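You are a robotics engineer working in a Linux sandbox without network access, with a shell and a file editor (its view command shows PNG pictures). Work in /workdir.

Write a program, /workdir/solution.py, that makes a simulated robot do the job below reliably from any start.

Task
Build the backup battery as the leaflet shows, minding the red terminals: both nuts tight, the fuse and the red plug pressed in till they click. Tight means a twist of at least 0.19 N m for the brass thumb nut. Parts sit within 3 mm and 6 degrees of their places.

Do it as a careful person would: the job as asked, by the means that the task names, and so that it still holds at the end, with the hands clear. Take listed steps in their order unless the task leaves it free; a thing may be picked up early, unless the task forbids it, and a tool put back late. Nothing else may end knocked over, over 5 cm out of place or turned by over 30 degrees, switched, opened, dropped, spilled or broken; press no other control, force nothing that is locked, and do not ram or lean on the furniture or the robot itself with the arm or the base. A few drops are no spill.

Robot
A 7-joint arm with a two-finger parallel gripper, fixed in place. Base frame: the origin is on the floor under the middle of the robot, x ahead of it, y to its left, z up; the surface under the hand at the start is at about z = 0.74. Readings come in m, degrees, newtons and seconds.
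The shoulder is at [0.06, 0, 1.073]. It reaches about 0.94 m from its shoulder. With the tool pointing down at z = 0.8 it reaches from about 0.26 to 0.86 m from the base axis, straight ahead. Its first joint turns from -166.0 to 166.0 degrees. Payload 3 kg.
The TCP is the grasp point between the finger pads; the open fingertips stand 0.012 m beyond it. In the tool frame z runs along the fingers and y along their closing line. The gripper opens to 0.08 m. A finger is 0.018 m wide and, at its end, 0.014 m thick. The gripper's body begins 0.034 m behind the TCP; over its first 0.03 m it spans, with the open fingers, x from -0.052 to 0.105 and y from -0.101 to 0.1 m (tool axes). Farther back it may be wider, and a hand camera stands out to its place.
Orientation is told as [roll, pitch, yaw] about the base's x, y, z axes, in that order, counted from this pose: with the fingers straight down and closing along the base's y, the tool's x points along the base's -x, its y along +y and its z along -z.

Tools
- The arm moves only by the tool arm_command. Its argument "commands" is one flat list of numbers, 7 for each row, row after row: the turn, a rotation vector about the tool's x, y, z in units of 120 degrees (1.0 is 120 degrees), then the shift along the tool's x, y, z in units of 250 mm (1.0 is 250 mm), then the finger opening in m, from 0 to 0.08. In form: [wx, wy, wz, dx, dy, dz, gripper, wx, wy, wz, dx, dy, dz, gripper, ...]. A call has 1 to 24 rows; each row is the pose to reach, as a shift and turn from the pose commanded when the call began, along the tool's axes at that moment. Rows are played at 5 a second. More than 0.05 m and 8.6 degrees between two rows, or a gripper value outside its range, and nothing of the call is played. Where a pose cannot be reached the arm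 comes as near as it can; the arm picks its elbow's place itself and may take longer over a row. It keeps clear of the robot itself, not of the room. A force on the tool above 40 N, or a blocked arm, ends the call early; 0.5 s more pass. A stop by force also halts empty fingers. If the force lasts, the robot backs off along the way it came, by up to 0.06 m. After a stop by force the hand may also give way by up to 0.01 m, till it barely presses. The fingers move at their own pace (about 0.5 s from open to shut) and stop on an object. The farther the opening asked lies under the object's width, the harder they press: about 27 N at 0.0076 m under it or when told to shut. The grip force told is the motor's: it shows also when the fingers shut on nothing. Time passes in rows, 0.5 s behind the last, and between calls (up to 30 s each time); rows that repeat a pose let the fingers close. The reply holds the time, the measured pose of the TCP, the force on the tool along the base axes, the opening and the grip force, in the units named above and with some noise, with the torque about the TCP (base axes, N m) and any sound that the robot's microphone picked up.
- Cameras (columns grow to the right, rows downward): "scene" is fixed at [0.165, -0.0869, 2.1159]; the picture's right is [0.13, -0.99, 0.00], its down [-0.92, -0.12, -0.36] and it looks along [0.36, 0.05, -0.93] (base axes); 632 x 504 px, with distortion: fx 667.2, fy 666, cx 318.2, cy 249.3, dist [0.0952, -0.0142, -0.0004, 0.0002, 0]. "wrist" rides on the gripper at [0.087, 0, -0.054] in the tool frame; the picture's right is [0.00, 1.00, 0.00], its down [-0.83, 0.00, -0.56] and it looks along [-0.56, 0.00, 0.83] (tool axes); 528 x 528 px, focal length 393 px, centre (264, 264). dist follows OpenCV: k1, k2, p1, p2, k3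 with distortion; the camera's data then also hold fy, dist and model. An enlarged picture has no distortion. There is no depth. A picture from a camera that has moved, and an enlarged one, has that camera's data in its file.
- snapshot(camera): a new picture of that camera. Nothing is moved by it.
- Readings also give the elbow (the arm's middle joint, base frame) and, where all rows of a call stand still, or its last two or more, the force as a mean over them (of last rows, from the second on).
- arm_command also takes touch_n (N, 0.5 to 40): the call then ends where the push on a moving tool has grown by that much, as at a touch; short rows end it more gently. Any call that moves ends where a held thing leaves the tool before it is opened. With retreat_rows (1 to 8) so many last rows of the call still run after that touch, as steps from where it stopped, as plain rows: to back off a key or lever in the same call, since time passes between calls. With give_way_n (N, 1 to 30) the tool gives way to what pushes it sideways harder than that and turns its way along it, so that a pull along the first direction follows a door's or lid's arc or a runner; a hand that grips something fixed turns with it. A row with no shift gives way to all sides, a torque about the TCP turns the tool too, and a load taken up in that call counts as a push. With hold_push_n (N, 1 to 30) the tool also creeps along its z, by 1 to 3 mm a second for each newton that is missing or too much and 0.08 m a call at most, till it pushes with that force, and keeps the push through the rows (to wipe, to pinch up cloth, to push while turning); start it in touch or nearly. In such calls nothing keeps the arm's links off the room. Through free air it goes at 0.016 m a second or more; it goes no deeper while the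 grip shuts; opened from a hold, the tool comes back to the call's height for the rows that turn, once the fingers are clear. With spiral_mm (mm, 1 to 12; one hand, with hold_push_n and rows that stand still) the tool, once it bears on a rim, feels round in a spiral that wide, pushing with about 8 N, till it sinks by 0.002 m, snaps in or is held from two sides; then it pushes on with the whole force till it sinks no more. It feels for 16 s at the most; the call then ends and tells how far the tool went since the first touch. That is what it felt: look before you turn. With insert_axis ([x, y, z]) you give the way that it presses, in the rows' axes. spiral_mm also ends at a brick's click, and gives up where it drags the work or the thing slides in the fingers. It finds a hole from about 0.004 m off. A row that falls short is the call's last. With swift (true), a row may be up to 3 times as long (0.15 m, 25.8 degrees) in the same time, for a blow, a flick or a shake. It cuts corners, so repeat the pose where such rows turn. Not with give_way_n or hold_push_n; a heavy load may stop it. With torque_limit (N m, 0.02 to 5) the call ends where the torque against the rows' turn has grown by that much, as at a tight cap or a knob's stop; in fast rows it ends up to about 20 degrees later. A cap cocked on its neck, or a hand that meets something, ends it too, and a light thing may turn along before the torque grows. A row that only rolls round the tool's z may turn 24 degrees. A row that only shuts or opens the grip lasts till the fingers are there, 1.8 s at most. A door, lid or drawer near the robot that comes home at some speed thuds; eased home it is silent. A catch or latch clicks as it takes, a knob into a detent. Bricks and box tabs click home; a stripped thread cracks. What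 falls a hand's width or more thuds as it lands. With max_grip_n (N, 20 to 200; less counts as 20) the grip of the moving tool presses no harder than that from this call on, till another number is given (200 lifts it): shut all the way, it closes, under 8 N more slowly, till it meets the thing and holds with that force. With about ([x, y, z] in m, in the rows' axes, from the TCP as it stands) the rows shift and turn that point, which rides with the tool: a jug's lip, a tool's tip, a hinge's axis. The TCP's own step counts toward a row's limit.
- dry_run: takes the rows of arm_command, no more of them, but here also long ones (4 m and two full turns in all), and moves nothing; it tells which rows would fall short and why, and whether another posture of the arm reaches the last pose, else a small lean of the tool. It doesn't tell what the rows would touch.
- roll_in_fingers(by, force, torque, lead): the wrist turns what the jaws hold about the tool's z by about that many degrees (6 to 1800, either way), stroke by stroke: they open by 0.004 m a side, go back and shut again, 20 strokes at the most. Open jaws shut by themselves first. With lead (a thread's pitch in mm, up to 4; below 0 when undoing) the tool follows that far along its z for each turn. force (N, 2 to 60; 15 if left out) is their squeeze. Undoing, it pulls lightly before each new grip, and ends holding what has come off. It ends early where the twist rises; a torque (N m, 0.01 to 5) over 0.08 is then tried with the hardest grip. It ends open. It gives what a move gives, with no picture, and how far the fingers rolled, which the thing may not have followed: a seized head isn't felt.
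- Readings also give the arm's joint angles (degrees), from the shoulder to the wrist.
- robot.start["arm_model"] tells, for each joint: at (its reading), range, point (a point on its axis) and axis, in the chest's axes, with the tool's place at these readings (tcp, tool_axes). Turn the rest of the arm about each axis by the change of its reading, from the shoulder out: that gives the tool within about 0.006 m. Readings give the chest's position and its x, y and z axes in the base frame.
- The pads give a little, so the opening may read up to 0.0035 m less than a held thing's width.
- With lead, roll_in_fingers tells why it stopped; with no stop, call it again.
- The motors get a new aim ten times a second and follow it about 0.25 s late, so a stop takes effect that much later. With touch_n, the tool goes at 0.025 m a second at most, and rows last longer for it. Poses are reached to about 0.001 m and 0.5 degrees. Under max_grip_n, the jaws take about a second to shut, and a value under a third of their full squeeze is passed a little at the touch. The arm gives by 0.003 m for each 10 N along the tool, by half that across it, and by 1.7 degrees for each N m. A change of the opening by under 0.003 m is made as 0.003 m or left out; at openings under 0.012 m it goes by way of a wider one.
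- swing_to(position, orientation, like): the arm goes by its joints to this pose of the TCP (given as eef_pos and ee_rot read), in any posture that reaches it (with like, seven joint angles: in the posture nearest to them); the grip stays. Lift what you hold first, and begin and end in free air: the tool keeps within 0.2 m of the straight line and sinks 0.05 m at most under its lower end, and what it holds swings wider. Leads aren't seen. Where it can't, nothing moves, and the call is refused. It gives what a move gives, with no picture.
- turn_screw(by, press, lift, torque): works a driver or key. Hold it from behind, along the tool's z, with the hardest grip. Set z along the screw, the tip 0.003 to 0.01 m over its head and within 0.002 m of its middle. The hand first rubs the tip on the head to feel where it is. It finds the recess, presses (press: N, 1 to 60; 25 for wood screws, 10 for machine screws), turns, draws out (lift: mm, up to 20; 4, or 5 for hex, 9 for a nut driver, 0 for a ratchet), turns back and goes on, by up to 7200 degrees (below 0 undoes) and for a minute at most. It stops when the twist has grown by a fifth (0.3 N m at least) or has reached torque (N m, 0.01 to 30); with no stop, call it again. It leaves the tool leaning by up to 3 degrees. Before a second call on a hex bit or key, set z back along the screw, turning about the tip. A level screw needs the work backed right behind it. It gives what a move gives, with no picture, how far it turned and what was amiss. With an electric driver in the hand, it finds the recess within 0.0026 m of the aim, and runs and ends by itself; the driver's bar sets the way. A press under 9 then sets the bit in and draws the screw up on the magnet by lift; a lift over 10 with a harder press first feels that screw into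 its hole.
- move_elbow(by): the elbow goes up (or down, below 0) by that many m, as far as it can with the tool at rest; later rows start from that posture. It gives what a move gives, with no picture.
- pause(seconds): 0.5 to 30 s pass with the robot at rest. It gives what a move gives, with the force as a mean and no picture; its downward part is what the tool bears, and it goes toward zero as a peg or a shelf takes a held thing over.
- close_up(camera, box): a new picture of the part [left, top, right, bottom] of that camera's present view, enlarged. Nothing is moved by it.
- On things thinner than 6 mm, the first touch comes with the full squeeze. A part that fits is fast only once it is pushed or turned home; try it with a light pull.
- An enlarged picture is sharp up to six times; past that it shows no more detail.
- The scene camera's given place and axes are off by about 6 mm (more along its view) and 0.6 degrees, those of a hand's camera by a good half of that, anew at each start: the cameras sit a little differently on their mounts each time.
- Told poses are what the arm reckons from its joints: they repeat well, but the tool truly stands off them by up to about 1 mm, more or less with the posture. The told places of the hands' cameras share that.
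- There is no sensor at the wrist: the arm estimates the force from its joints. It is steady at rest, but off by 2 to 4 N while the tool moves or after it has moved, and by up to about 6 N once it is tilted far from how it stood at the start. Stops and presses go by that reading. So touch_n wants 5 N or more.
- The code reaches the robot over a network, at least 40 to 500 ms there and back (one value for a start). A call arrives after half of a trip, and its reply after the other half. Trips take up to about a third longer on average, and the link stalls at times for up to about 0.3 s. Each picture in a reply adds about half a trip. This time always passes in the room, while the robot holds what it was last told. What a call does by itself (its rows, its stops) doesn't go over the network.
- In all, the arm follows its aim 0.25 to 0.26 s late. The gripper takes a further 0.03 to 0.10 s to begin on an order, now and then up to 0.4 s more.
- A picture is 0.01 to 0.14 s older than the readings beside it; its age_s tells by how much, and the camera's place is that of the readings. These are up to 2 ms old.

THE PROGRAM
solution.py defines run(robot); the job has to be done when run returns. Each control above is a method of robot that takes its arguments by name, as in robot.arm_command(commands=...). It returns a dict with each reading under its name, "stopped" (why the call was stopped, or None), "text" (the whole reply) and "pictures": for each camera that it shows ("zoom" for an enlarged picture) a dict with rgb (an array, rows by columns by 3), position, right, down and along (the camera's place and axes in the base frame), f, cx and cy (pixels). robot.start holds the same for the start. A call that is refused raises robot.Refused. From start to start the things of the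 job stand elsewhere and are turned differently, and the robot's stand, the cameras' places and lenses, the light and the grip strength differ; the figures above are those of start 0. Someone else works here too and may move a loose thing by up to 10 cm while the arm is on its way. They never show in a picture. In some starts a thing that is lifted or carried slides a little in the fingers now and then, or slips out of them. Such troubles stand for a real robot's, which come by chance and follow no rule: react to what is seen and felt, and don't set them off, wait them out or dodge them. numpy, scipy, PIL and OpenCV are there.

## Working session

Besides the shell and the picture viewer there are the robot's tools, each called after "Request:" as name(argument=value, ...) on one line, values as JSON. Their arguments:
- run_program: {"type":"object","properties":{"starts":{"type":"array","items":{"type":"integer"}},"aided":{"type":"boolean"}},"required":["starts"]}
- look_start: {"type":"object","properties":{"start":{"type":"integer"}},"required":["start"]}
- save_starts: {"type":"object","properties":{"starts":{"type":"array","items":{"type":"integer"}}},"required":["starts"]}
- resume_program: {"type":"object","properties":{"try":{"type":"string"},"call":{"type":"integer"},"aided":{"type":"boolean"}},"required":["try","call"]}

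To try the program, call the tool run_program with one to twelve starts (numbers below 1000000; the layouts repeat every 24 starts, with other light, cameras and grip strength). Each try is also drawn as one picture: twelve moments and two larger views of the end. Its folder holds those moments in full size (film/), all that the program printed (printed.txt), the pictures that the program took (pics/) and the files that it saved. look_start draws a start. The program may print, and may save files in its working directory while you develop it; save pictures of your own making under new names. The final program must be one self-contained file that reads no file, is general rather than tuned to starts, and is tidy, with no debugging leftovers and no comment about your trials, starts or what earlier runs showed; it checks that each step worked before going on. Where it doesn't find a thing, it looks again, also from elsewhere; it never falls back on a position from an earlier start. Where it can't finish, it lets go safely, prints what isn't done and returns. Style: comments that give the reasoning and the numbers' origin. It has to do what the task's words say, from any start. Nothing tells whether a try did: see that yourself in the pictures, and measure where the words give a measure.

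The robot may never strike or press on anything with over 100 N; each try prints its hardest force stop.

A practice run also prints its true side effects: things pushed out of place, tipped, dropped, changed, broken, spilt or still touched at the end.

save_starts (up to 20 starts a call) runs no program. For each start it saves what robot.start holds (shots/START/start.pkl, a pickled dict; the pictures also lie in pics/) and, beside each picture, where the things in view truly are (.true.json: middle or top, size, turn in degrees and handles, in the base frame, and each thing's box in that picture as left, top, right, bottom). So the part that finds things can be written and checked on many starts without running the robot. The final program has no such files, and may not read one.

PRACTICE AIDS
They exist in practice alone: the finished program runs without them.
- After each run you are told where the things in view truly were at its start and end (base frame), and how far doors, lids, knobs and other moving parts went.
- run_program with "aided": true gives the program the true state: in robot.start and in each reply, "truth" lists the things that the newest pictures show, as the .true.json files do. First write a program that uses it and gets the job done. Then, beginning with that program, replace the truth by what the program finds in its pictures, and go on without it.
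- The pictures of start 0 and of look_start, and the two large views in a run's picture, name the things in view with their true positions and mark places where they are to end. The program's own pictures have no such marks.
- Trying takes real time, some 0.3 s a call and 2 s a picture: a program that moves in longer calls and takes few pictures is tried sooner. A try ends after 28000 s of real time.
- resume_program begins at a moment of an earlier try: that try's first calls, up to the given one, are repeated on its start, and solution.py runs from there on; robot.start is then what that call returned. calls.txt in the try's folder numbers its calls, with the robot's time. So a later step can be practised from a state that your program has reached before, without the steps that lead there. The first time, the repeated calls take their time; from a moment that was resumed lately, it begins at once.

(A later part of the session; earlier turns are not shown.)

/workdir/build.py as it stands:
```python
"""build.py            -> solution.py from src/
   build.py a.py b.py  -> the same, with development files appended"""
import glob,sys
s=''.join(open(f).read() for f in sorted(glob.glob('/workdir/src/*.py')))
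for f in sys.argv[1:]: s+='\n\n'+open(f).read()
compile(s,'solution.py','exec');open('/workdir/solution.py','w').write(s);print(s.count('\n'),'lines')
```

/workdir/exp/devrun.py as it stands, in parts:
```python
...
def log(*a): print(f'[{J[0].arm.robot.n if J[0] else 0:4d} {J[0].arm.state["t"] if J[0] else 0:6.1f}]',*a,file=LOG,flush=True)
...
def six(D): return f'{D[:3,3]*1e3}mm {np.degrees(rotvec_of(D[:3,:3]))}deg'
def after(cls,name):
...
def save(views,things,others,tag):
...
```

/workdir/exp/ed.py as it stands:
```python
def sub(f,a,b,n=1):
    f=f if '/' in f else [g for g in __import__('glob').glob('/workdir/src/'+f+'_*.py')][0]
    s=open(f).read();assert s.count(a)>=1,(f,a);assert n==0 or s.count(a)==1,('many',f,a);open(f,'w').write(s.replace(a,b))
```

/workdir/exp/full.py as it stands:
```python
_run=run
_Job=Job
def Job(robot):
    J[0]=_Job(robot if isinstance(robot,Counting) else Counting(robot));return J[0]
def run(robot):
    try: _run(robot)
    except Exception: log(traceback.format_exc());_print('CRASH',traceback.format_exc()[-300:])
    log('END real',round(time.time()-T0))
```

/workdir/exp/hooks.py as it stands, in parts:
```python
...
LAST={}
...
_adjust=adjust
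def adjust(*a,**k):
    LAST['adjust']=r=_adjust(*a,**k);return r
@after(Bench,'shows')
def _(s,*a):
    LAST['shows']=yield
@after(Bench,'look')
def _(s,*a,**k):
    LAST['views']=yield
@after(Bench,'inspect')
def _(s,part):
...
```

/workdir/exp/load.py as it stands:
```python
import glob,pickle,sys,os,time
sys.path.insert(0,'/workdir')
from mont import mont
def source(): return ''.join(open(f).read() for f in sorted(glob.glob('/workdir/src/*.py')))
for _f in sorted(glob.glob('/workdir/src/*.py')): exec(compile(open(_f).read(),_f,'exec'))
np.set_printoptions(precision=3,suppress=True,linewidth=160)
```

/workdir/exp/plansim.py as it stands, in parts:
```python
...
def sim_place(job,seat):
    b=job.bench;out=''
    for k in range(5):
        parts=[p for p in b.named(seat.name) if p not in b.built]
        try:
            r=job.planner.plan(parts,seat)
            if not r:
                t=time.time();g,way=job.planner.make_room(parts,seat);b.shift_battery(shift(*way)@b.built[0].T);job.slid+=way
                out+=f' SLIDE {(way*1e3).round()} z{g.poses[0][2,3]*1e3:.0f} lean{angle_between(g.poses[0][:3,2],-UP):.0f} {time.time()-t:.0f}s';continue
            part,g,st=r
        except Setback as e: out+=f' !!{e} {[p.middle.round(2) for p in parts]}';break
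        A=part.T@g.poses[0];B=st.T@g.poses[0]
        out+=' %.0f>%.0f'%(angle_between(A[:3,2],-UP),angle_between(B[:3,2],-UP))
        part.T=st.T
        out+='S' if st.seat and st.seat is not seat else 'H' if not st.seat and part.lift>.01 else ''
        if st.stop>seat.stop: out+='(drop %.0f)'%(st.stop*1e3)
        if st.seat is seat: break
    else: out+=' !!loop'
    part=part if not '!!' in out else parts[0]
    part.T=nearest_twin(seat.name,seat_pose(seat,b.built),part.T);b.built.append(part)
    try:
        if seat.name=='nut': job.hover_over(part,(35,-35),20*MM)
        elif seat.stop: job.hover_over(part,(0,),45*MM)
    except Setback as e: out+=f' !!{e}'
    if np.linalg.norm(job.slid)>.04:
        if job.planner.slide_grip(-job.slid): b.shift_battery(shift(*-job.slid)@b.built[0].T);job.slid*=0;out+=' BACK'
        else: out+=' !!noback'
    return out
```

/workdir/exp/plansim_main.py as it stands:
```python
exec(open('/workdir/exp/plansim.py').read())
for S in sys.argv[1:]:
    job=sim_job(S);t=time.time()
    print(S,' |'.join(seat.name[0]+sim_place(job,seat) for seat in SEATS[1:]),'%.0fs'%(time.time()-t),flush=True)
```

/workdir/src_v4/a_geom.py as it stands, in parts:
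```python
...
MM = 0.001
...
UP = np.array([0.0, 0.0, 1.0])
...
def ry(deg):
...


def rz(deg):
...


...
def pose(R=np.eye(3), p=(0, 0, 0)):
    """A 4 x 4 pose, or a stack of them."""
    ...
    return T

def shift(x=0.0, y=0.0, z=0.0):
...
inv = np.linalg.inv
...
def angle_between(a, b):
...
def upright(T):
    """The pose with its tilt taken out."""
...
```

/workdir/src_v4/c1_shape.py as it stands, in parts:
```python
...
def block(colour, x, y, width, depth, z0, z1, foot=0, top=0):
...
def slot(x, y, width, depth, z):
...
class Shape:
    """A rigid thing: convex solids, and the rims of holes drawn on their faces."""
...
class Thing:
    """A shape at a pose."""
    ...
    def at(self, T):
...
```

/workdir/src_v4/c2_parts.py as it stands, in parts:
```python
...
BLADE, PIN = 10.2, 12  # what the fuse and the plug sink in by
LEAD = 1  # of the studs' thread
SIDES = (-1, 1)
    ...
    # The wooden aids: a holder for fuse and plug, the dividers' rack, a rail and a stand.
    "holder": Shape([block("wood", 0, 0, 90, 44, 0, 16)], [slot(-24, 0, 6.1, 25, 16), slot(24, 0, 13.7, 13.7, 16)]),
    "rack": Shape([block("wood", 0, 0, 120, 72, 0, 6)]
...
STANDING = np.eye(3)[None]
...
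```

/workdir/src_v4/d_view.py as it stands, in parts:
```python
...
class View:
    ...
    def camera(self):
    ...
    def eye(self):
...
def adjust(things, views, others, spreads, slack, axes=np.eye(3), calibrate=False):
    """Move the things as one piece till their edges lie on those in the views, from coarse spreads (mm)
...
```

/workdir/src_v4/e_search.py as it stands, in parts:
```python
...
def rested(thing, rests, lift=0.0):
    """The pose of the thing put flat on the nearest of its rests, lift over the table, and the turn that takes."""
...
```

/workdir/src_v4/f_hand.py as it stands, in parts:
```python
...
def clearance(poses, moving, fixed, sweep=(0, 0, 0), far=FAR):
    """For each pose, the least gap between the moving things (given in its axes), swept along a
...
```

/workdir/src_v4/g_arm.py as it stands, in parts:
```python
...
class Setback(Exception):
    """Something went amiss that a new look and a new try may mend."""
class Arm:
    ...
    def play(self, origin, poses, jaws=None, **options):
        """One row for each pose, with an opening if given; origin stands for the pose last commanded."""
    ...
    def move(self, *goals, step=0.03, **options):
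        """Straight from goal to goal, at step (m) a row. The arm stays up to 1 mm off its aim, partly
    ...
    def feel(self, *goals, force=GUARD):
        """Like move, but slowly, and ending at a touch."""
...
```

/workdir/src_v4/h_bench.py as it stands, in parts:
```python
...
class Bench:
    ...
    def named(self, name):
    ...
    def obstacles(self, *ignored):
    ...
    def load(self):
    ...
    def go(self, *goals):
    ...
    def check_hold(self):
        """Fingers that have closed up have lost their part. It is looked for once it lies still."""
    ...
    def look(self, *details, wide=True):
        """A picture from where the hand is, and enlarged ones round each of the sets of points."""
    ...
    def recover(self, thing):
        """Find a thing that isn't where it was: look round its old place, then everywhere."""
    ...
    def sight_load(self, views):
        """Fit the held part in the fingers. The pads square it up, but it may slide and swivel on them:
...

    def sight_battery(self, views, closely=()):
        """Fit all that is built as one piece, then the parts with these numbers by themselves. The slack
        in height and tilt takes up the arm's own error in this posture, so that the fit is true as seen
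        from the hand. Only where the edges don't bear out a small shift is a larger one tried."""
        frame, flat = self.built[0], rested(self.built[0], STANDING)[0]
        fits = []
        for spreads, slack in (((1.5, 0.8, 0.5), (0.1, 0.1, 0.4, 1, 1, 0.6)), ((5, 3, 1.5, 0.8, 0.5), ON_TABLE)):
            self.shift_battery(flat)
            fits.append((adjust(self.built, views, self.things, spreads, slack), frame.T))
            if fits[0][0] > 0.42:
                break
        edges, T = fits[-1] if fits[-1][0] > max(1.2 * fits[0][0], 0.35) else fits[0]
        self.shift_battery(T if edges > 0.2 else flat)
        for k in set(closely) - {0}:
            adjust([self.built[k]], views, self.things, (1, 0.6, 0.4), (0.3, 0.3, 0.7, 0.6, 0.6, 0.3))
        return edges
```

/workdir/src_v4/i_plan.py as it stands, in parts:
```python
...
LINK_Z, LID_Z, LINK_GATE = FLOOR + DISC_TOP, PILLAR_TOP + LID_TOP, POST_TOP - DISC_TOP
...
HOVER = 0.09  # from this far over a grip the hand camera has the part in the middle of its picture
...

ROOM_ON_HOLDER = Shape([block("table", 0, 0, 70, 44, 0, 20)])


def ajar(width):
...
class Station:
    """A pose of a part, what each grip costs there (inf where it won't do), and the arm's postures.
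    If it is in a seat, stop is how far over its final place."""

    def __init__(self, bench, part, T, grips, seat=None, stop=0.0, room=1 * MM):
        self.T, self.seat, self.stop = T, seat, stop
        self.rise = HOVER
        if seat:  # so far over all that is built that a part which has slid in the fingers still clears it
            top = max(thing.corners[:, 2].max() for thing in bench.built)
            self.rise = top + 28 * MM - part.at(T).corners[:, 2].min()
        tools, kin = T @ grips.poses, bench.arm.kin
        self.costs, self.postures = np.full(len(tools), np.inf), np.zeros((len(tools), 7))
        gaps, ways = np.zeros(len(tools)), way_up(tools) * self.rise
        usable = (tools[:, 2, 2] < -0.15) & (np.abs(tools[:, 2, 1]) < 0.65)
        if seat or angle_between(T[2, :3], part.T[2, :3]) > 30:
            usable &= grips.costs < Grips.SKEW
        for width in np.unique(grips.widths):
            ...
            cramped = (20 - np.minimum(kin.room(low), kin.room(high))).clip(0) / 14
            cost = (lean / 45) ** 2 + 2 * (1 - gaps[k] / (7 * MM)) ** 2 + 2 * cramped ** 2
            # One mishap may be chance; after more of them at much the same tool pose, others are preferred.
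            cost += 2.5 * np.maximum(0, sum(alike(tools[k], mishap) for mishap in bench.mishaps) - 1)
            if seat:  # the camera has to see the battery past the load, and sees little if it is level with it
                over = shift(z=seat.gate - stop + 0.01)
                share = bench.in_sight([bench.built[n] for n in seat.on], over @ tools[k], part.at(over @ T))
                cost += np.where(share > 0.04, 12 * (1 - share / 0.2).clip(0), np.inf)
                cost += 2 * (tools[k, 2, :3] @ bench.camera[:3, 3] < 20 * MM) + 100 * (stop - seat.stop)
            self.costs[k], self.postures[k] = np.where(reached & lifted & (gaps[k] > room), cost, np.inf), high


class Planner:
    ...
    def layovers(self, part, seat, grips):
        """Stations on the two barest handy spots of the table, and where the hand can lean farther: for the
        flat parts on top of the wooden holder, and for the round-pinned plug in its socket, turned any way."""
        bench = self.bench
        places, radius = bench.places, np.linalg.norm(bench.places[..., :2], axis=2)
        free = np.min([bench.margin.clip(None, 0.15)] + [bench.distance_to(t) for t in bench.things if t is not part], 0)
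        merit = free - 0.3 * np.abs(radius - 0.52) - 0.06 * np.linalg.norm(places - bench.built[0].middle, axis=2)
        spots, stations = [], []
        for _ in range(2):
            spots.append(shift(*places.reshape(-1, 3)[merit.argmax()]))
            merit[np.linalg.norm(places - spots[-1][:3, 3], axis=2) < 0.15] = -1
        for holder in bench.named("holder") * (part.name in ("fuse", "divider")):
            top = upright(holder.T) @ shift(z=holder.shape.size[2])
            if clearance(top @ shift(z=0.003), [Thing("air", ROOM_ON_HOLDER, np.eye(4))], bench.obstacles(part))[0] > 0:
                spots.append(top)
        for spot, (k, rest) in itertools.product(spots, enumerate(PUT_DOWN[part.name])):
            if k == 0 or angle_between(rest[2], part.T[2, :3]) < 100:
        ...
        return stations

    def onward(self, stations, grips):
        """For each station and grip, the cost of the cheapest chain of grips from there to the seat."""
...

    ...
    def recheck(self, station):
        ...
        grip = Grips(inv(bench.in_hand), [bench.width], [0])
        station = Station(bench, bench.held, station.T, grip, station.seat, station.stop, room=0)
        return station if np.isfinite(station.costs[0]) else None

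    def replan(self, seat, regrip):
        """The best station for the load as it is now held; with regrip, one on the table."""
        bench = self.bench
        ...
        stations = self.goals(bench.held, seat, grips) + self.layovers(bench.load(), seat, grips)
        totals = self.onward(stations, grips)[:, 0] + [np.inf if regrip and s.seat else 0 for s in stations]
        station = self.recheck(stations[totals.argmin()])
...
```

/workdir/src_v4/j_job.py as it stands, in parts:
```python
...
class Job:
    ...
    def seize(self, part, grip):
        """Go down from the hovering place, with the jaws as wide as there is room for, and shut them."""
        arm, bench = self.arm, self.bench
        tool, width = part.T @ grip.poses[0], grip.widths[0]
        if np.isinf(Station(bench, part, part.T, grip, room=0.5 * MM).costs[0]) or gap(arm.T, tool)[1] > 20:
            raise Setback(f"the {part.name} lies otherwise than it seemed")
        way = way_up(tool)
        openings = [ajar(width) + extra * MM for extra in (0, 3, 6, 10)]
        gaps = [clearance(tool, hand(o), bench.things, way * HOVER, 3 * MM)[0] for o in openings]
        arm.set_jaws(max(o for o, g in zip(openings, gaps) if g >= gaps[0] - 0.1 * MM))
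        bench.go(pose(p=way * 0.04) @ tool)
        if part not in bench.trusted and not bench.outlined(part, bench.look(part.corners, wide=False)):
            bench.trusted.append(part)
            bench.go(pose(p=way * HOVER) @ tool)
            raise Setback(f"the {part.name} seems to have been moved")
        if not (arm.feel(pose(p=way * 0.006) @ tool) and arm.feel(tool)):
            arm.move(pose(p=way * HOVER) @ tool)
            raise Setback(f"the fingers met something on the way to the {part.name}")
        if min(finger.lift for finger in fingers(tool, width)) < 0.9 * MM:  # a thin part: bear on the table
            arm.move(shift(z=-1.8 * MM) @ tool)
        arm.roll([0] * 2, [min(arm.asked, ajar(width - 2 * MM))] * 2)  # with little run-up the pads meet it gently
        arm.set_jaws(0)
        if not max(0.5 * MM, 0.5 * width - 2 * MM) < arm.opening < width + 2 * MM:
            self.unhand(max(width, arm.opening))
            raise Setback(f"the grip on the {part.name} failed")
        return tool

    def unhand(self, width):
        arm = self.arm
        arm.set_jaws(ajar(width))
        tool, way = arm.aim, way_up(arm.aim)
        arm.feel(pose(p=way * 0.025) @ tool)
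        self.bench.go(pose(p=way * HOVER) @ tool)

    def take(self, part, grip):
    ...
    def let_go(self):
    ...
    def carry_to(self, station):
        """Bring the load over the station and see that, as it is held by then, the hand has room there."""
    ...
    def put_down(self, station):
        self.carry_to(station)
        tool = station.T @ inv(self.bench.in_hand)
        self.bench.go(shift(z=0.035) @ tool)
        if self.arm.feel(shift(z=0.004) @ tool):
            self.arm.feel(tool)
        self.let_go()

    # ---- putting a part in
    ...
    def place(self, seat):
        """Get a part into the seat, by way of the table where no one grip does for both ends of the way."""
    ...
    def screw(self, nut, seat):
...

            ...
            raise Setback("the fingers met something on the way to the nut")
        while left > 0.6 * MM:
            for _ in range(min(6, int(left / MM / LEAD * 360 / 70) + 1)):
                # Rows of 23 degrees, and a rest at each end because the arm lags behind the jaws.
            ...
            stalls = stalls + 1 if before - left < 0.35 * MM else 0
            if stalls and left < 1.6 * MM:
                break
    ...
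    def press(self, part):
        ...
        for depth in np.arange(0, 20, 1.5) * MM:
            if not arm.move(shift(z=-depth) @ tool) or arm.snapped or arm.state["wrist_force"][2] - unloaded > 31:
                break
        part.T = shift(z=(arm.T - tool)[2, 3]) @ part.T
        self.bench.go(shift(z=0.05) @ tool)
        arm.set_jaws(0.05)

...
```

View /workdir/tmp/m.png

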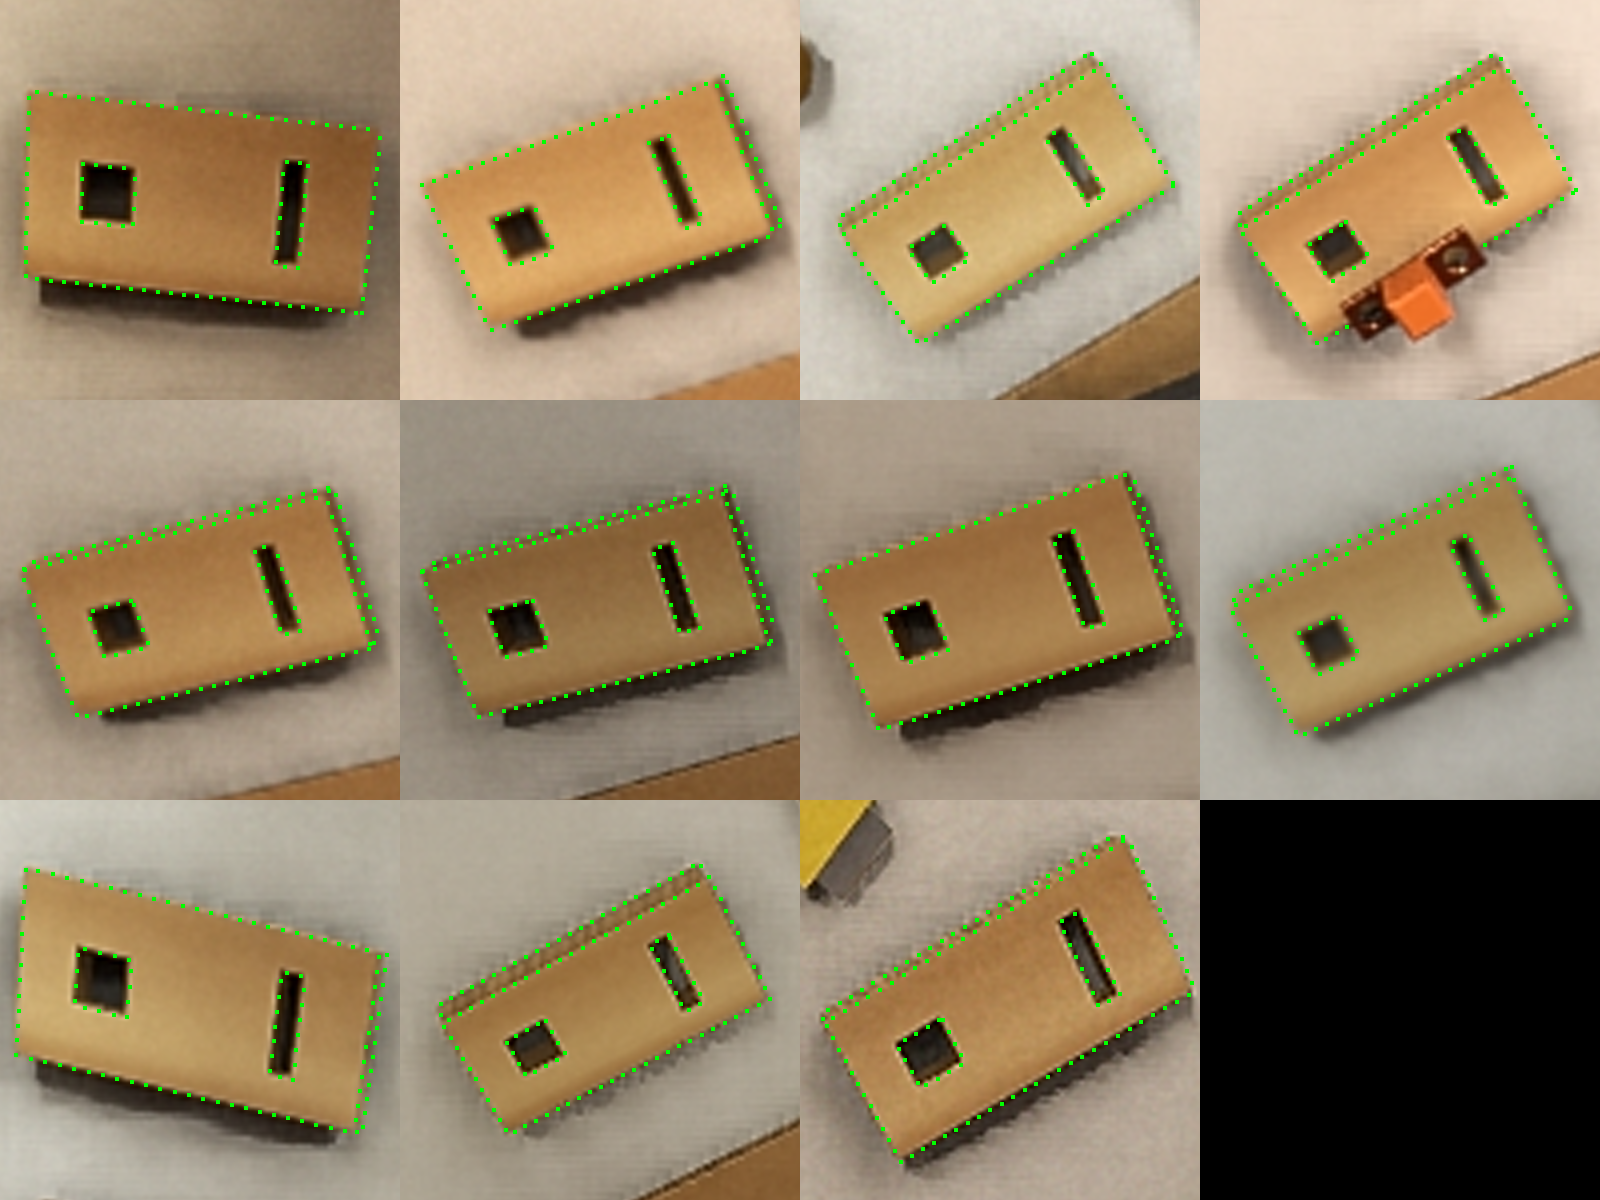

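```bash
cd /workdir; cat > tmp/e1.py <<'E'
exec(open('/workdir/exp/ed.py').read())
sub('i','''ROOM_ON_HOLDER = Shape([block("table", 0, 0, 70, 44, 0, 20)])
''','''ROOM_ON_HOLDER = Shape([block("table", 0, 0, 70, 44, 0, 20)])
SLOTS = {"fuse": (-SLOT_X, BLADE, 180), "plug": (SLOT_X, PIN, 30)}  # in the holder: place, depth, steps of turn
''')
sub('c2','''LEAD = 1 ''','''SLOT_X = 24  # on the holder
LEAD = 1 ''')
sub('c2','''[slot(-24, 0, 6.1, 25, 16), slot(24, 0, 13.7, 13.7, 16)]''','''[slot(-SLOT_X, 0, 6.1, 25, 16), slot(SLOT_X, 0, 13.7, 13.7, 16)]''')
sub('i','''    If it is in a seat, stop is how far over its final place."""

    def __init__(self, bench, part, T, grips, seat=None, stop=0.0, room=1 * MM):
        self.T, self.seat, self.stop = T, seat, stop
        self.rise = HOVER
''','''    If it is in a seat, stop is how far over its final place."""

    def __init__(self, bench, part, T, grips, seat=None, stop=0.0, room=1 * MM):
        self.T, self.seat, self.stop = T, seat, stop
        self.slot = None  # if it is in the holder: the pose, in the holder's axes, that the part drops into
        self.rise = HOVER
''')
sub('i','''                cost += 2 * (tools[k, 2, :3] @ bench.camera[:3, 3] < 20 * MM) + 100 * (stop - seat.stop)
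''','''                eyes = (tools[k] @ bench.camera)[:, 2, 3]
                cost += 2 * (eyes < tools[k, 2, 3] + 20 * MM) + 14 * (eyes < T[2, 3] + 5 * MM) + 100 * (stop - seat.stop)
''')
sub('i','''        """Stations on the two barest handy spots of the table, and where the hand can lean farther: for the
        flat parts on top of the wooden holder, and for the round-pinned plug in its socket, turned any way."""
''','''        """Stations on the two barest handy spots of the table, and where the hand can lean farther: on top
        of the wooden holder, in its slots, and for the round-pinned plug in its socket, turned any way."""
''')
sub('i','''        for holder in bench.named("holder") * (part.name in ("fuse", "divider")):
            top = upright(holder.T) @ shift(z=holder.shape.size[2])
            if clearance(top @ shift(z=0.003), [Thing("air", ROOM_ON_HOLDER, np.eye(4))], bench.obstacles(part))[0] > 0:
                spots.append(top)
''','''        for holder in bench.named("holder") * (part.name in ("fuse", "plug", "divider")):
            top = upright(holder.T) @ shift(z=holder.shape.size[2])
            if clearance(top @ shift(z=0.003), [Thing("air", ROOM_ON_HOLDER, np.eye(4))], bench.obstacles(part))[0] > 0:
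                spots += [top] * (part.name != "plug")
                stations += self.slots(part, holder, grips) if part.name in SLOTS else []
''')
sub('i','''    def onward(self''','''    def slots(self, part, holder, grips):
        """The slots have 2 mm of play or more: a part that is in by 6 mm may lean by 16 degrees, and rights itself."""
        (x, depth, step), stations = SLOTS[part.name], []
        for yaw, tilt in itertools.product(range(0, 360, step), (0, 8, -8, 16, -16)):
            mouth = pose(rz(yaw), (x * MM, 0, holder.shape.size[2]))
            T = holder.T @ mouth @ shift(z=-3 * MM) @ pose(ry(tilt)) @ shift(z=-3 * MM)
            stations.append(Station(self.bench, part, T, grips))
            stations[-1].costs += abs(tilt) / 8
            stations[-1].slot = mouth @ shift(z=-depth * MM)
        return stations

    def onward(self''')
sub('i','''        station = Station(bench, bench.held, station.T, grip, station.seat, station.stop, room=0)
        return station if np.isfinite(station.costs[0]) else None
''','''        fresh = Station(bench, bench.held, station.T, grip, station.seat, station.stop, room=0)
        fresh.slot = station.slot
        return fresh if np.isfinite(fresh.costs[0]) else None
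''')
sub('i','''with regrip, one on the table."""''','''with regrip, one on the table if there is any."""''')
sub('i','''[np.inf if regrip and s.seat else 0 for s in stations]''','''[2 * self.DEAD_END * bool(regrip and s.seat) for s in stations]''')
sub('j','''        self.carry_to(station)
        tool = station.T @ inv(self.bench.in_hand)
        self.bench.go(shift(z=0.035) @ tool)
        if self.arm.feel(shift(z=0.004) @ tool):
            self.arm.feel(tool)
        self.let_go()
''','''        arm, bench = self.arm, self.bench
        self.carry_to(station)
        bench.go(shift(z=0.035) @ station.T @ inv(bench.in_hand))
        if station.slot is not None:
            return self.stand_up(station)
        if arm.feel(shift(z=0.004) @ station.T @ inv(bench.in_hand)):
            arm.feel(station.T @ inv(bench.in_hand))
        self.let_go()

    def stand_up(self, station):
        """From just over the holder, drop the load into its slot."""
        arm, bench, holder = self.arm, self.bench, self.bench.named("holder")[0]
        local = inv(holder.T) @ station.T

        def tool(up):
            return shift(z=up) @ holder.T @ local @ inv(bench.in_hand)

        for up in (0.014, 0.009):
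            views = bench.look(np.vstack([bench.load().corners, holder.corners]))
            bench.sight_load(views)
            if bench.sight_holder(views) < 0.3:
                bench.go(tool(HOVER))
                bench.recover(holder)
                raise Setback("the holder isn't where it was")
            arm.feel(tool(up))
        arm.feel(tool(0))
        bench.check_hold()
        if (arm.T - tool(0))[2, 3] > 3 * MM:
            bench.go(tool(HOVER))
            raise Setback("it won't go into the holder")
        self.let_go().T = holder.T @ station.slot
''')
sub('h','''    def sight_battery(self''','''    def sight_holder(self, views):
        """Fit the holder, which only its slots tell end from end. Returns the share of its edges that were found."""
        holder = self.named("holder")[0]
        others = [thing for thing in self.things if thing is not holder]
        ways = [holder.at(rested(holder, STANDING)[0] @ pose(rz(spin))) for spin in (0, 180)]
        edges = [adjust([way], views, others, (3, 1.5, 0.8, 0.5), (0.1, 0.1, 3, 3, 3, 0.5)) for way in ways]
        turned = edges[1] > 1.1 * edges[0]
        holder.T = ways[turned].T
        if turned:
            raise Setback("the holder stands the other way round")
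        return edges[0]

    def sight_battery(self''')
sub('j','''        while left > 0.6 * MM:
''','''        while left > 0.6 * MM:  # the height is seen to a millimetre or two; the twist tells the rest
''')
sub('j','''if stalls and left < 1.6 * MM:''','''if stalls and left < 3 * MM:''')
sub('j','''            if not arm.move(shift(z=-depth) @ tool) or arm.snapped or arm.state["wrist_force"][2] - unloaded > 31:
                break
        part.T = shift(z=(arm.T - tool)[2, 3]) @ part.T
        self.bench.go(shift(z=0.05) @ tool)
''','''            if (not arm.play(arm.aim, [shift(z=-depth) @ tool]) or arm.snapped
                    or arm.state["wrist_force"][2] - unloaded > 31):
                break
        part.T = shift(z=(arm.T - tool)[2, 3]) @ part.T
        arm.play(arm.aim, [shift(z=0.01) @ tool])
        self.bench.go(shift(z=0.05) @ tool)
''')
sub('/workdir/exp/plansim.py','''        part.T=st.T
''','''        part.T=st.T
        if st.slot is not None: out+='slot%.0f'%angle_between(st.T[:3,2],UP);part.T=b.named('holder')[0].T@st.slot
''')
E
python3 tmp/e1.py; export OMP_NUM_THREADS=1; (python3 exp/plansim_main.py 0 25 26 27 28 29 > tmp/p1.txt 2>&1 &  python3 exp/plansim_main.py 30 31 32 33 34 35 > tmp/p2.txt 2>&1; wait); cat tmp/p1.txt tmp/p2.txt
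```

```text
Traceback (most recent call last):
  File "/workdir/exp/plansim_main.py", line 4, in <module>
    print(S,' |'.join(seat.name[0]+sim_place(job,seat) for seat in SEATS[1:]),'%.0fs'%(time.time()-t),flush=True)
            ~~~~~~~~~^^^^^^^^^^^^^^^^^^^^^^^^^^^^^^^^^^^^^^^^^^^^^^^^^^^^^^^^
  File "/workdir/exp/plansim_main.py", line 4, in <genexpr>
    print(S,' |'.join(seat.name[0]+sim_place(job,seat) for seat in SEATS[1:]),'%.0fs'%(time.time()-t),flush=True)
                                   ~~~~~~~~~^^^^^^^^^^
  File "<string>", line 12, in sim_place
  File "/workdir/src/i_plan.py", line 178, in plan
    goals = self.goals(parts[0], seat, usual)
                       ~~~~~^^^
IndexError: list index out of range
30 c 18>18 |c 6>6 |c 6>6 |c 18>18 |d 0>0 |d 0>0 |d 0>0 |l 12>12 |l 12>12 |l 10>6 12>12 |l 16>12 |n 0>0 |n 0>0 |f 18>18H 42>48 |p 0>0 30>78S(drop 4) 6>6 50s
31 c 18>18 |c 6>6 |c 6>6 |c 18>18 |d 0>0 |d 0>0 |d 0>0 |l 12>12 |l 12>12 |l 11>12 54>36 12>12 |l 10>18 |n 0>0 |n 2>0 |f 30>30H 24>66 |p 18>18 30>78 37s
32 c 18>18 |c 6>6 |c 6>6 |c 18>18 |d 0>0 |d 0>0 |d 0>0 |l 12>12 |l 12>12 |l 6>6 |l 32>36 16>12 |n 4>0 |n 23>30 |f 15>15H 42>48 |p 30>70slot8 6>6 28s
33 c 18>18 |c 6>6 |c 6>6 |c 18>18 |d 0>0 |d 6>6 |d 30>30 |l 12>12 |l 12>12 |l 12>12 |l 7>6 |n 0>0 |n 6>6 |f 0>0H 42>48 |p 0>0 30>78 29s
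34 c 18>18 |c 6>6 |c 24>24 6>6 |c 12>12 18>18 |d 0>0 |d 0>0 |d 0>0 |l 12>12 |l 12>12 |l SLIDE [-11. -33.   0.] z107 lean35 4s 24>24 |l 20>30 |n 0>0 |n 0>0 |f 24>66 |p 30>78 32s
35 c 18>18 |c 6>6 |c 6>6 |c 18>18 |d 0>0 |d 0>0 |d 0>0 |l 12>12 |l 12>12 |l 13>12 |l 36>38 16>12 |n 0>0 |n 3>0 |f 24>66 |p 30>78 16s
```

```bash
cd /workdir; cp runs/030_start24/cp_0.pkl tmp/cp_24.pkl; export OMP_NUM_THREADS=1; (python3 exp/plansim_main.py 24 25 26  > tmp/p1.txt 2>&1 &  python3 exp/plansim_main.py 27 28 29 > tmp/p2.txt 2>&1; wait); cat tmp/p1.txt tmp/p2.txt; free -m
```

```text
24 c 18>18 |c 6>6 |c 6>6 |c 12>12 |d 0>0 |d 0>0 |d 0>0 |l 12>12 |l 6>6 12>12 |l 0>0 12>12 |l 40>40 16>12 |n 6>6 |n 12>12 |f 24>66 |p 30>78 34s
25 c 18>18 |c 6>6 |c 6>6 |c 12>12 18>18 |d 0>0 |d 18>18 |d 36>36(drop 25) |l 11>12 |l 12>12 |l 12>12 |l 4>0 |n 0>0 |n 0>0 |f 30>60slot0 0>0 |p 30>70slot8 6>6 40s
26 c 18>18 |c 6>6 |c 6>6 |c 18>18 |d 0>0 |d 0>0 |d 0>0 |l 12>12 |l 12>12 |l 12>12 |l 16>12 |n 0>0 |n 0>0 |f 24>66 |p 0>0 30>78 22s
27 c 18>18 |c 6>6 |c 12>12 |c 18>18 |d 0>0 |d 0>0 |d 0>0 |l 12>12 |l 12>12 |l 12>12 12>12 |l 2>0 |n 0>0 |n SLIDE [-14. -32.   0.] z117 lean35 11s 24>24 |f 6>6 24>66 |p 30>78 39s
28 c 18>18 |c 6>6 |c 18>18 |c 18>18 |d 0>0 |d 6>6 |d 18>18 |l 12>12 |l 12>12 |l 18>18 |l 16>12 |n 0>0 |n 15>15 0>0 |f 24>66 |p 30>78 26s
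29 c 18>18 |c 6>6 |c 6>6 |c 0>0 18>18 |d 0>0 |d 0>0 |d 0>0 |l 12>12 |l 12>12 |l 12>12 |l 8>36 |n 0>0 |n 3>6 |f 18>72 |p 0>0 30>78 34s
               total        used        free      shared  buff/cache   available
Mem:            3984         339        3438          13         438        3645
Swap:              0           0           0
```

```bash
cd /workdir; cat > tmp/e2.py <<'E'
exec(open('/workdir/exp/ed.py').read())
sub('/workdir/exp/hooks.py','''    LAST['adjust']=r=_adjust(*a,**k);return r
''','''    LAST['adjust']=r=_adjust(*a,**k)
    if a[0][0].name=='nut' and a[4][2]==.01 and a[4][0]==.5: log('   nut %.2f'%r,(inv(J[0].bench.built[0].T)@a[0][0].T)[:3,3]*1e3-(0,0,LID_Z))
    return r
@after(Bench,'sight_holder')
def _(s,views):
    h=s.named('holder')[0];old=h.T;e=yield
    log('  holder %.2f'%e,six(inv(old)@h.T));save(views,[h]+views[0].cover[2:],s.things,'hold')
''')
sub('/workdir/exp/hooks.py',''''seat' if st.seat else f'table {st.T[:3,3]}','%.1fs\'''',''''seat' if st.seat else 'slot' if st.slot is not None else f'table {st.T[:3,3]}','%.1fs\'''')
sub('/workdir/exp/full.py','''    log('END real',round(time.time()-T0))''','''    log('END real',round(time.time()-T0),'cpu',round(time.process_time()),'rss',__import__('resource').getrusage(0).ru_maxrss//1024)''')
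E
python3 tmp/e2.py; python3 build.py exp/devrun.py exp/hooks.py exp/full.py
```

```text
2328 lines
```

Request:
run_program(starts=[27,28,29,31,32,34])

```text
start 27: the program ran to its end; ended at 280 s after 177 calls; force stops 0; side effects: none; picture: runs/031_start27/film.png
truly, at the start (base frame, m): battery frame middle [0.548, 0.4, 0.821], turned -40.0 degrees; blue battery cell middle [0.689, 0.493, 0.79], turned -111.0 degrees; blue battery cell middle [0.266, 0.459, 0.79], turned 124.0 degrees; blue battery cell middle [0.409, 0.352, 0.79], turned 14.0 degrees; blue battery cell middle [0.359, 0.431, 0.79], turned 44.0 degrees; green cell divider middle [0.381, 0.598, 0.796], turned -40.0 degrees; orange cell link middle [0.485, 0.321, 0.753], turned 22.0 degrees; green cell divider middle [0.414, 0.571, 0.796], turned -40.0 degrees; orange cell link middle [0.614, 0.564, 0.753], turned -25.0 degrees; green cell divider middle [0.443, 0.547, 0.796], turned -40.0 degrees; orange cell link middle [0.513, 0.176, 0.753], turned 110.0 degrees; black battery lid middle [0.807, 0.28, 0.78], turned 125.0 degrees; brass thumb nut middle [0.703, 0.131, 0.748], turned 165.0 degrees; brass thumb nut middle [0.736, 0.543, 0.748], turned 146.0 degrees; yellow fuse middle [0.632, 0.448, 0.744], turned 63.0 degrees; red isolator plug middle [0.441, 0.181, 0.749], turned 129.0 degrees
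truly, at the end (base frame, m): battery frame middle [0.548, 0.4, 0.821], turned -40.0 degrees; blue battery cell middle [0.593, 0.546, 0.753], turned -39.0 degrees; blue battery cell middle [0.536, 0.41, 0.799], turned 140.0 degrees; blue battery cell middle [0.559, 0.39, 0.799], turned -40.0 degrees; blue battery cell middle [0.513, 0.429, 0.799], turned -40.0 degrees; green cell divider middle [0.381, 0.598, 0.796], turned -40.0 degrees; orange cell link middle [0.485, 0.321, 0.753], turned 22.0 degrees; green cell divider middle [0.414, 0.571, 0.796], turned -40.0 degrees; orange cell link middle [0.624, 0.575, 0.753], turned -53.0 degrees; green cell divider middle [0.443, 0.547, 0.796], turned -40.0 degrees; orange cell link middle [0.513, 0.176, 0.753], turned 110.0 degrees; black battery lid middle [0.807, 0.28, 0.78], turned 125.0 degrees; brass thumb nut middle [0.703, 0.131, 0.748], turned 165.0 degrees; brass thumb nut middle [0.736, 0.543, 0.748], turned 146.0 degrees; yellow fuse middle [0.39, 0.265, 0.756], turned 174.0 degrees; red isolator plug middle [0.441, 0.181, 0.749], turned 129.0 degrees
cell 4: the cell slipped out of the fingers
cell 4: no grip on a cell will do
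cell 4: no grip on a cell will do
cell 4: no grip on a cell will do
cell 4: no grip on a cell will do
cell 4: no grip on a cell will do
cell 4: no grip on a cell will do
cell 4: no grip on a cell will do
cell 4: no grip on a cell will do
cell 4: no grip on a cell will do
cell 4: no grip on a cell will do
cell 4: no grip on a cell will do
cell 4: no grip on a cell will do
cell 4: no grip on a cell will do
Given up: cell 4 isn't in its place.
Not done: cell 4, the left divider, the middle divider, the right divider, the rear link, the left front link, the right front link, the lid, the left nut, the right nut, the fuse, the plug.

start 28: the program ran to its end; ended at 1334 s after 878 calls; force stops 1, the hardest at 40 N; side effects: none; picture: runs/031_start28/film.png
truly, at the start (base frame, m): battery frame middle [0.498, 0.542, 0.821], turned -44.0 degrees; blue battery cell middle [0.356, 0.394, 0.79], turned -126.0 degrees; blue battery cell middle [0.153, 0.753, 0.79], turned 150.0 degrees; blue battery cell middle [0.222, 0.571, 0.79], turned 114.0 degrees; blue battery cell middle [0.316, 0.534, 0.79], turned 93.0 degrees; green cell divider middle [0.354, 0.756, 0.796], turned -30.0 degrees; orange cell link middle [0.517, 0.322, 0.753], turned 94.0 degrees; green cell divider middle [0.391, 0.735, 0.796], turned -30.0 degrees; orange cell link middle [0.795, 0.299, 0.753], turned 120.0 degrees; green cell divider middle [0.423, 0.717, 0.796], turned -30.0 degrees; orange cell link middle [0.705, 0.316, 0.769], turned -34.0 degrees; black battery lid middle [0.562, 0.64, 0.764], turned -61.0 degrees; brass thumb nut middle [0.672, 0.521, 0.748], turned 108.0 degrees; brass thumb nut middle [0.595, 0.237, 0.748], turned -84.0 degrees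; yellow fuse middle [0.811, 0.222, 0.744], turned 16.0 degrees; red isolator plug middle [0.376, 0.464, 0.749], turned -83.0 degrees
truly, at the end (base frame, m): battery frame middle [0.499, 0.544, 0.821], turned -46.0 degrees; blue battery cell middle [0.468, 0.577, 0.799], turned -46.0 degrees; blue battery cell middle [0.489, 0.555, 0.799], turned 134.0 degrees; black battery lid middle [0.501, 0.544, 0.878], turned -46.0 degrees; brass thumb nut middle [0.547, 0.495, 0.893], turned 121.0 degrees; brass thumb nut middle [0.451, 0.593, 0.893], turned 9.0 degrees; yellow fuse middle [0.476, 0.57, 0.903], turned 134.0 degrees; red isolator plug middle [0.526, 0.518, 0.906], turned -45.0 degrees; link board middle [0.573, 0.382, 0.747], turned -57.0 degrees; lid rest middle [0.735, 0.417, 0.756], turned -45.0 degrees; divider rack middle [0.39, 0.736, 0.755], turned -30.0 degrees; fuse block middle [0.685, 0.305, 0.748], turned -37.0 degrees
cell 2: the arm fell short
the left divider: the divider lies otherwise than it seemed
the left nut: the nut seems to have been moved
the left nut: the nut isn't where it was
The battery is built.

start 29: the program ran to its end; ended at 765 s after 544 calls; force stops 0; side effects: none; picture: runs/031_start29/film.png
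truly, at the start (base frame, m): battery frame middle [0.475, 0.504, 0.821], turned -43.0 degrees; blue battery cell middle [0.247, 0.384, 0.79], turned 19.0 degrees; blue battery cell middle [0.389, 0.734, 0.79], turned 46.0 degrees; blue battery cell middle [0.398, 0.421, 0.79], turned 133.0 degrees; blue battery cell middle [0.159, 0.586, 0.79], turned 86.0 degrees; green cell divider middle [0.232, 0.643, 0.796], turned -17.0 degrees; orange cell link middle [0.26, 0.482, 0.753], turned 87.0 degrees; green cell divider middle [0.272, 0.63, 0.796], turned -17.0 degrees; orange cell link middle [0.565, 0.155, 0.753], turned -180.0 degrees; green cell divider middle [0.308, 0.619, 0.796], turned -17.0 degrees; orange cell link middle [0.711, 0.204, 0.753], turned -55.0 degrees; black battery lid middle [0.569, 0.625, 0.764], turned 126.0 degrees; brass thumb nut middle [0.364, 0.353, 0.748], turned 139.0 degrees; brass thumb nut middle [0.655, 0.124, 0.748], turned -122.0 degrees; yellow fuse middle [0.519, 0.234, 0.744], turned -110.0 degrees; red isolator plug middle [0.426, 0.352, 0.749], turned -121.0 degrees
truly, at the end (base frame, m): battery frame middle [0.475, 0.504, 0.821], turned -43.0 degrees; blue battery cell middle [0.509, 0.473, 0.799], turned 137.0 degrees; blue battery cell middle [0.464, 0.515, 0.799], turned 137.0 degrees; blue battery cell middle [0.487, 0.494, 0.799], turned -43.0 degrees; blue battery cell middle [0.442, 0.536, 0.799], turned -43.0 degrees; green cell divider middle [0.475, 0.504, 0.813], turned 137.0 degrees; orange cell link middle [0.441, 0.513, 0.853], turned 137.0 degrees; green cell divider middle [0.498, 0.483, 0.813], turned 137.0 degrees; orange cell link middle [0.487, 0.517, 0.853], turned 138.0 degrees; green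 cell divider middle [0.453, 0.525, 0.813], turned -43.0 degrees; orange cell link middle [0.484, 0.47, 0.853], turned 137.0 degrees; black battery lid middle [0.582, 0.684, 0.775], turned 115.0 degrees; brass thumb nut middle [0.364, 0.353, 0.748], turned 139.0 degrees; red isolator plug middle [0.426, 0.352, 0.749], turned -121.0 degrees; backup battery leaflet middle [0.554, 0.922, 0.873], turned -44.0 degrees; link board middle [0.559, 0.332, 0.747], turned -45.0 degrees
cell 3: the cell slipped out of the fingers
cell 2: a divider lies 0.094 m from where it was
cell 2: a divider lies 0.069 m from where it was
cell 2: a rack lies 0.054 m from where it was
cell 4: a divider lies 0.020 m from where it was
the lid: the lid slipped out of the fingers
the lid: no grip on a lid will do
the lid: no grip on a lid will do
the lid: no grip on a lid will do
the lid: no grip on a lid will do
the lid: no grip on a lid will do
the lid: no grip on a lid will do
the lid: no grip on a lid will do
the lid: no grip on a lid will do
the lid: no grip on a lid will do
the lid: no grip on a lid will do
the lid: no grip on a lid will do
the lid: no grip on a lid will do
the lid: no grip on a lid will do
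Given up: the lid isn't in its place.
Not done: the lid, the left nut, the right nut, the fuse, the plug.

start 31: the program ran to its end; ended at 1463 s after 1002 calls; force stops 0; side effects: none; picture: runs/031_start31/film.png
truly, at the start (base frame, m): battery frame middle [0.633, -0.004, 0.821], turned -93.0 degrees; blue battery cell middle [0.744, 0.072, 0.79], turned 30.0 degrees; blue battery cell middle [0.446, 0.01, 0.79], turned -155.0 degrees; blue battery cell middle [0.476, 0.112, 0.79], turned -93.0 degrees; green cell divider middle [0.716, 0.28, 0.796], turned -104.0 degrees; orange cell link middle [0.567, -0.337, 0.753], turned -54.0 degrees; green cell divider middle [0.706, 0.239, 0.796], turned -104.0 degrees; orange cell link middle [0.505, 0.048, 0.753], turned 56.0 degrees; green cell divider middle [0.697, 0.202, 0.796], turned -104.0 degrees; orange cell link middle [0.522, -0.212, 0.75], turned -52.0 degrees; black battery lid middle [0.801, -0.255, 0.768], turned -175.0 degrees; brass thumb nut middle [0.431, -0.161, 0.748], turned -38.0 degrees; brass thumb nut middle [0.516, -0.007, 0.748], turned -89.0 degrees; yellow fuse middle [0.722, -0.094, 0.744], turned -107.0 degrees; red isolator plug middle [0.493, -0.078, 0.749], turned -65.0 degrees; link board middle [0.535, -0.167, 0.747], turned -83.0 degrees
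truly, at the end (base frame, m): battery frame middle [0.634, -0.004, 0.821], turned -94.0 degrees; blue battery cell middle [0.635, 0.012, 0.799], turned 86.0 degrees; blue battery cell middle [0.633, -0.019, 0.799], turned -94.0 degrees; blue battery cell middle [0.631, -0.049, 0.799], turned 86.0 degrees; black battery lid middle [0.635, -0.003, 0.878], turned -94.0 degrees; brass thumb nut middle [0.629, -0.072, 0.893], turned -137.0 degrees; yellow fuse middle [0.638, 0.033, 0.903], turned 86.0 degrees; red isolator plug middle [0.632, -0.039, 0.906], turned -97.0 degrees; link board middle [0.535, -0.167, 0.747], turned -83.0 degrees; backup battery leaflet middle [0.895, 0.107, 0.873], turned -87.0 degrees; fuse block middle [0.615, -0.27, 0.748], turned -90.0 degrees; lid rest middle [0.727, -0.271, 0.756], turned -91.0 degrees
the left nut: the nut slipped out of the fingers
The battery is built.

start 32: the program ran to its end; ended at 901 s after 657 calls; force stops 0; side effects: none; picture: runs/031_start32/film.png
truly, at the start (base frame, m): battery frame middle [0.532, 0.563, 0.821], turned 38.0 degrees; blue battery cell middle [0.548, 0.368, 0.79], turned 125.0 degrees; blue battery cell middle [0.187, 0.59, 0.79], turned 57.0 degrees; blue battery cell middle [0.454, 0.315, 0.79], turned 144.0 degrees; blue battery cell middle [0.267, 0.575, 0.79], turned 143.0 degrees; green cell divider middle [0.353, 0.671, 0.796], turned -74.0 degrees; orange cell link middle [0.523, 0.267, 0.757], turned -56.0 degrees; green cell divider middle [0.365, 0.63, 0.796], turned -74.0 degrees; orange cell link middle [0.661, 0.527, 0.753], turned 71.0 degrees; green cell divider middle [0.375, 0.594, 0.796], turned -74.0 degrees; orange cell link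 middle [0.661, 0.128, 0.753], turned 135.0 degrees; black battery lid middle [0.822, 0.371, 0.769], turned -157.0 degrees; brass thumb nut middle [0.635, 0.475, 0.748], turned 104.0 degrees; brass thumb nut middle [0.877, 0.26, 0.748], turned -134.0 degrees; yellow fuse middle [0.427, 0.434, 0.744], turned 144.0 degrees; red isolator plug middle [0.616, 0.407, 0.749], turned -164.0 degrees
truly, at the end (base frame, m): battery frame middle [0.528, 0.562, 0.821], turned 35.0 degrees; blue battery cell middle [0.491, 0.537, 0.799], turned 35.0 degrees; blue battery cell middle [0.516, 0.554, 0.799], turned -145.0 degrees; black battery lid middle [0.528, 0.563, 0.878], turned 35.0 degrees; brass thumb nut middle [0.635, 0.475, 0.748], turned 104.0 degrees; brass thumb nut middle [0.472, 0.523, 0.893], turned 64.0 degrees; yellow fuse middle [0.427, 0.434, 0.744], turned 144.0 degrees; red isolator plug middle [0.616, 0.407, 0.749], turned -164.0 degrees; divider rack middle [0.364, 0.632, 0.755], turned -74.0 degrees; link board middle [0.586, 0.285, 0.747], turned -32.0 degrees; backup battery leaflet middle [0.594, 0.881, 0.873], turned -38.0 degrees; lid rest middle [0.771, 0.359, 0.756], turned -65.0 degrees
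cell 4: the cell slipped out of the fingers
the left front link: a fuse lies 0.000 m from where it was
the right nut: no grip on a nut will do
the right nut: no grip on a nut will do
the right nut: no grip on a nut will do
the right nut: no grip on a nut will do
the right nut: no grip on a nut will do
the right nut: no grip on a nut will do
the right nut: no grip on a nut will do
the right nut: no grip on a nut will do
the right nut: no grip on a nut will do
the right nut: no grip on a nut will do
the right nut: no grip on a nut will do
the right nut: no grip on a nut will do
the right nut: no grip on a nut will do
the right nut: no grip on a nut will do
Given up: the right nut isn't in its place.
Not done: the right nut, the fuse, the plug.

start 34: the program ran to its end; ended at 2145 s after 1263 calls; force stops 0; side effects: none; picture: runs/031_start34/film.png
truly, at the start (base frame, m): battery frame middle [0.552, 0.481, 0.821], turned -45.0 degrees; blue battery cell middle [0.517, 0.728, 0.79], turned -77.0 degrees; blue battery cell middle [0.352, 0.789, 0.79], turned 174.0 degrees; blue battery cell middle [0.44, 0.347, 0.79], turned -138.0 degrees; blue battery cell middle [0.252, 0.551, 0.79], turned 146.0 degrees; green cell divider middle [0.33, 0.659, 0.796], turned -35.0 degrees; orange cell link middle [0.448, 0.448, 0.753], turned 167.0 degrees; green cell divider middle [0.365, 0.635, 0.796], turned -35.0 degrees; orange cell link middle [0.67, 0.596, 0.753], turned 174.0 degrees; green cell divider middle [0.395, 0.613, 0.796], turned -35.0 degrees; orange cell link middle [0.672, 0.169, 0.753], turned -145.0 degrees; black battery lid middle [0.779, 0.469, 0.778], turned -69.0 degrees; brass thumb nut middle [0.812, 0.191,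 0.748], turned 123.0 degrees; brass thumb nut middle [0.577, 0.247, 0.748], turned 123.0 degrees; yellow fuse middle [0.489, 0.274, 0.744], turned -5.0 degrees; red isolator plug middle [0.515, 0.349, 0.749], turned -109.0 degrees
truly, at the end (base frame, m): battery frame middle [0.542, 0.478, 0.821], turned -42.0 degrees; blue battery cell middle [0.531, 0.488, 0.799], turned 138.0 degrees; blue battery cell middle [0.577, 0.447, 0.799], turned 138.0 degrees; blue battery cell middle [0.554, 0.467, 0.799], turned -42.0 degrees; blue battery cell middle [0.508, 0.508, 0.799], turned -42.0 degrees; green cell divider middle [0.52, 0.497, 0.813], turned -42.0 degrees; orange cell link middle [0.508, 0.484, 0.853], turned 138.0 degrees; green cell divider middle [0.542, 0.477, 0.813], turned -42.0 degrees; orange cell link middle [0.554, 0.443, 0.853], turned 138.0 degrees; green cell divider middle [0.565, 0.457, 0.813], turned 138.0 degrees; black battery lid middle [0.543, 0.477, 0.878], turned -42.0 degrees; brass thumb nut middle [0.491, 0.524, 0.893], turned -127.0 degrees; brass thumb nut middle [0.594, 0.432, 0.893], turned -164.0 degrees; yellow fuse middle [0.527, 0.493, 0.898], turned -55.0 degrees; red isolator plug middle [0.515, 0.349, 0.749], turned -109.0 degrees; divider rack middle [0.364, 0.635, 0.755], turned -35.0 degrees
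the fuse: it doesn't sit right
the fuse: it doesn't sit right
the fuse: it doesn't sit right
the fuse: it doesn't sit right
the fuse: it doesn't sit right
the fuse: it doesn't sit right
the fuse: it doesn't sit right
the fuse: it doesn't sit right
the fuse: no grip on a fuse will do
the fuse: no grip on a fuse will do
the fuse: no grip on a fuse will do
the fuse: no grip on a fuse will do
the fuse: no grip on a fuse will do
the fuse: no grip on a fuse will do
Given up: the fuse isn't in its place.
Not done: the fuse, the plug.
```

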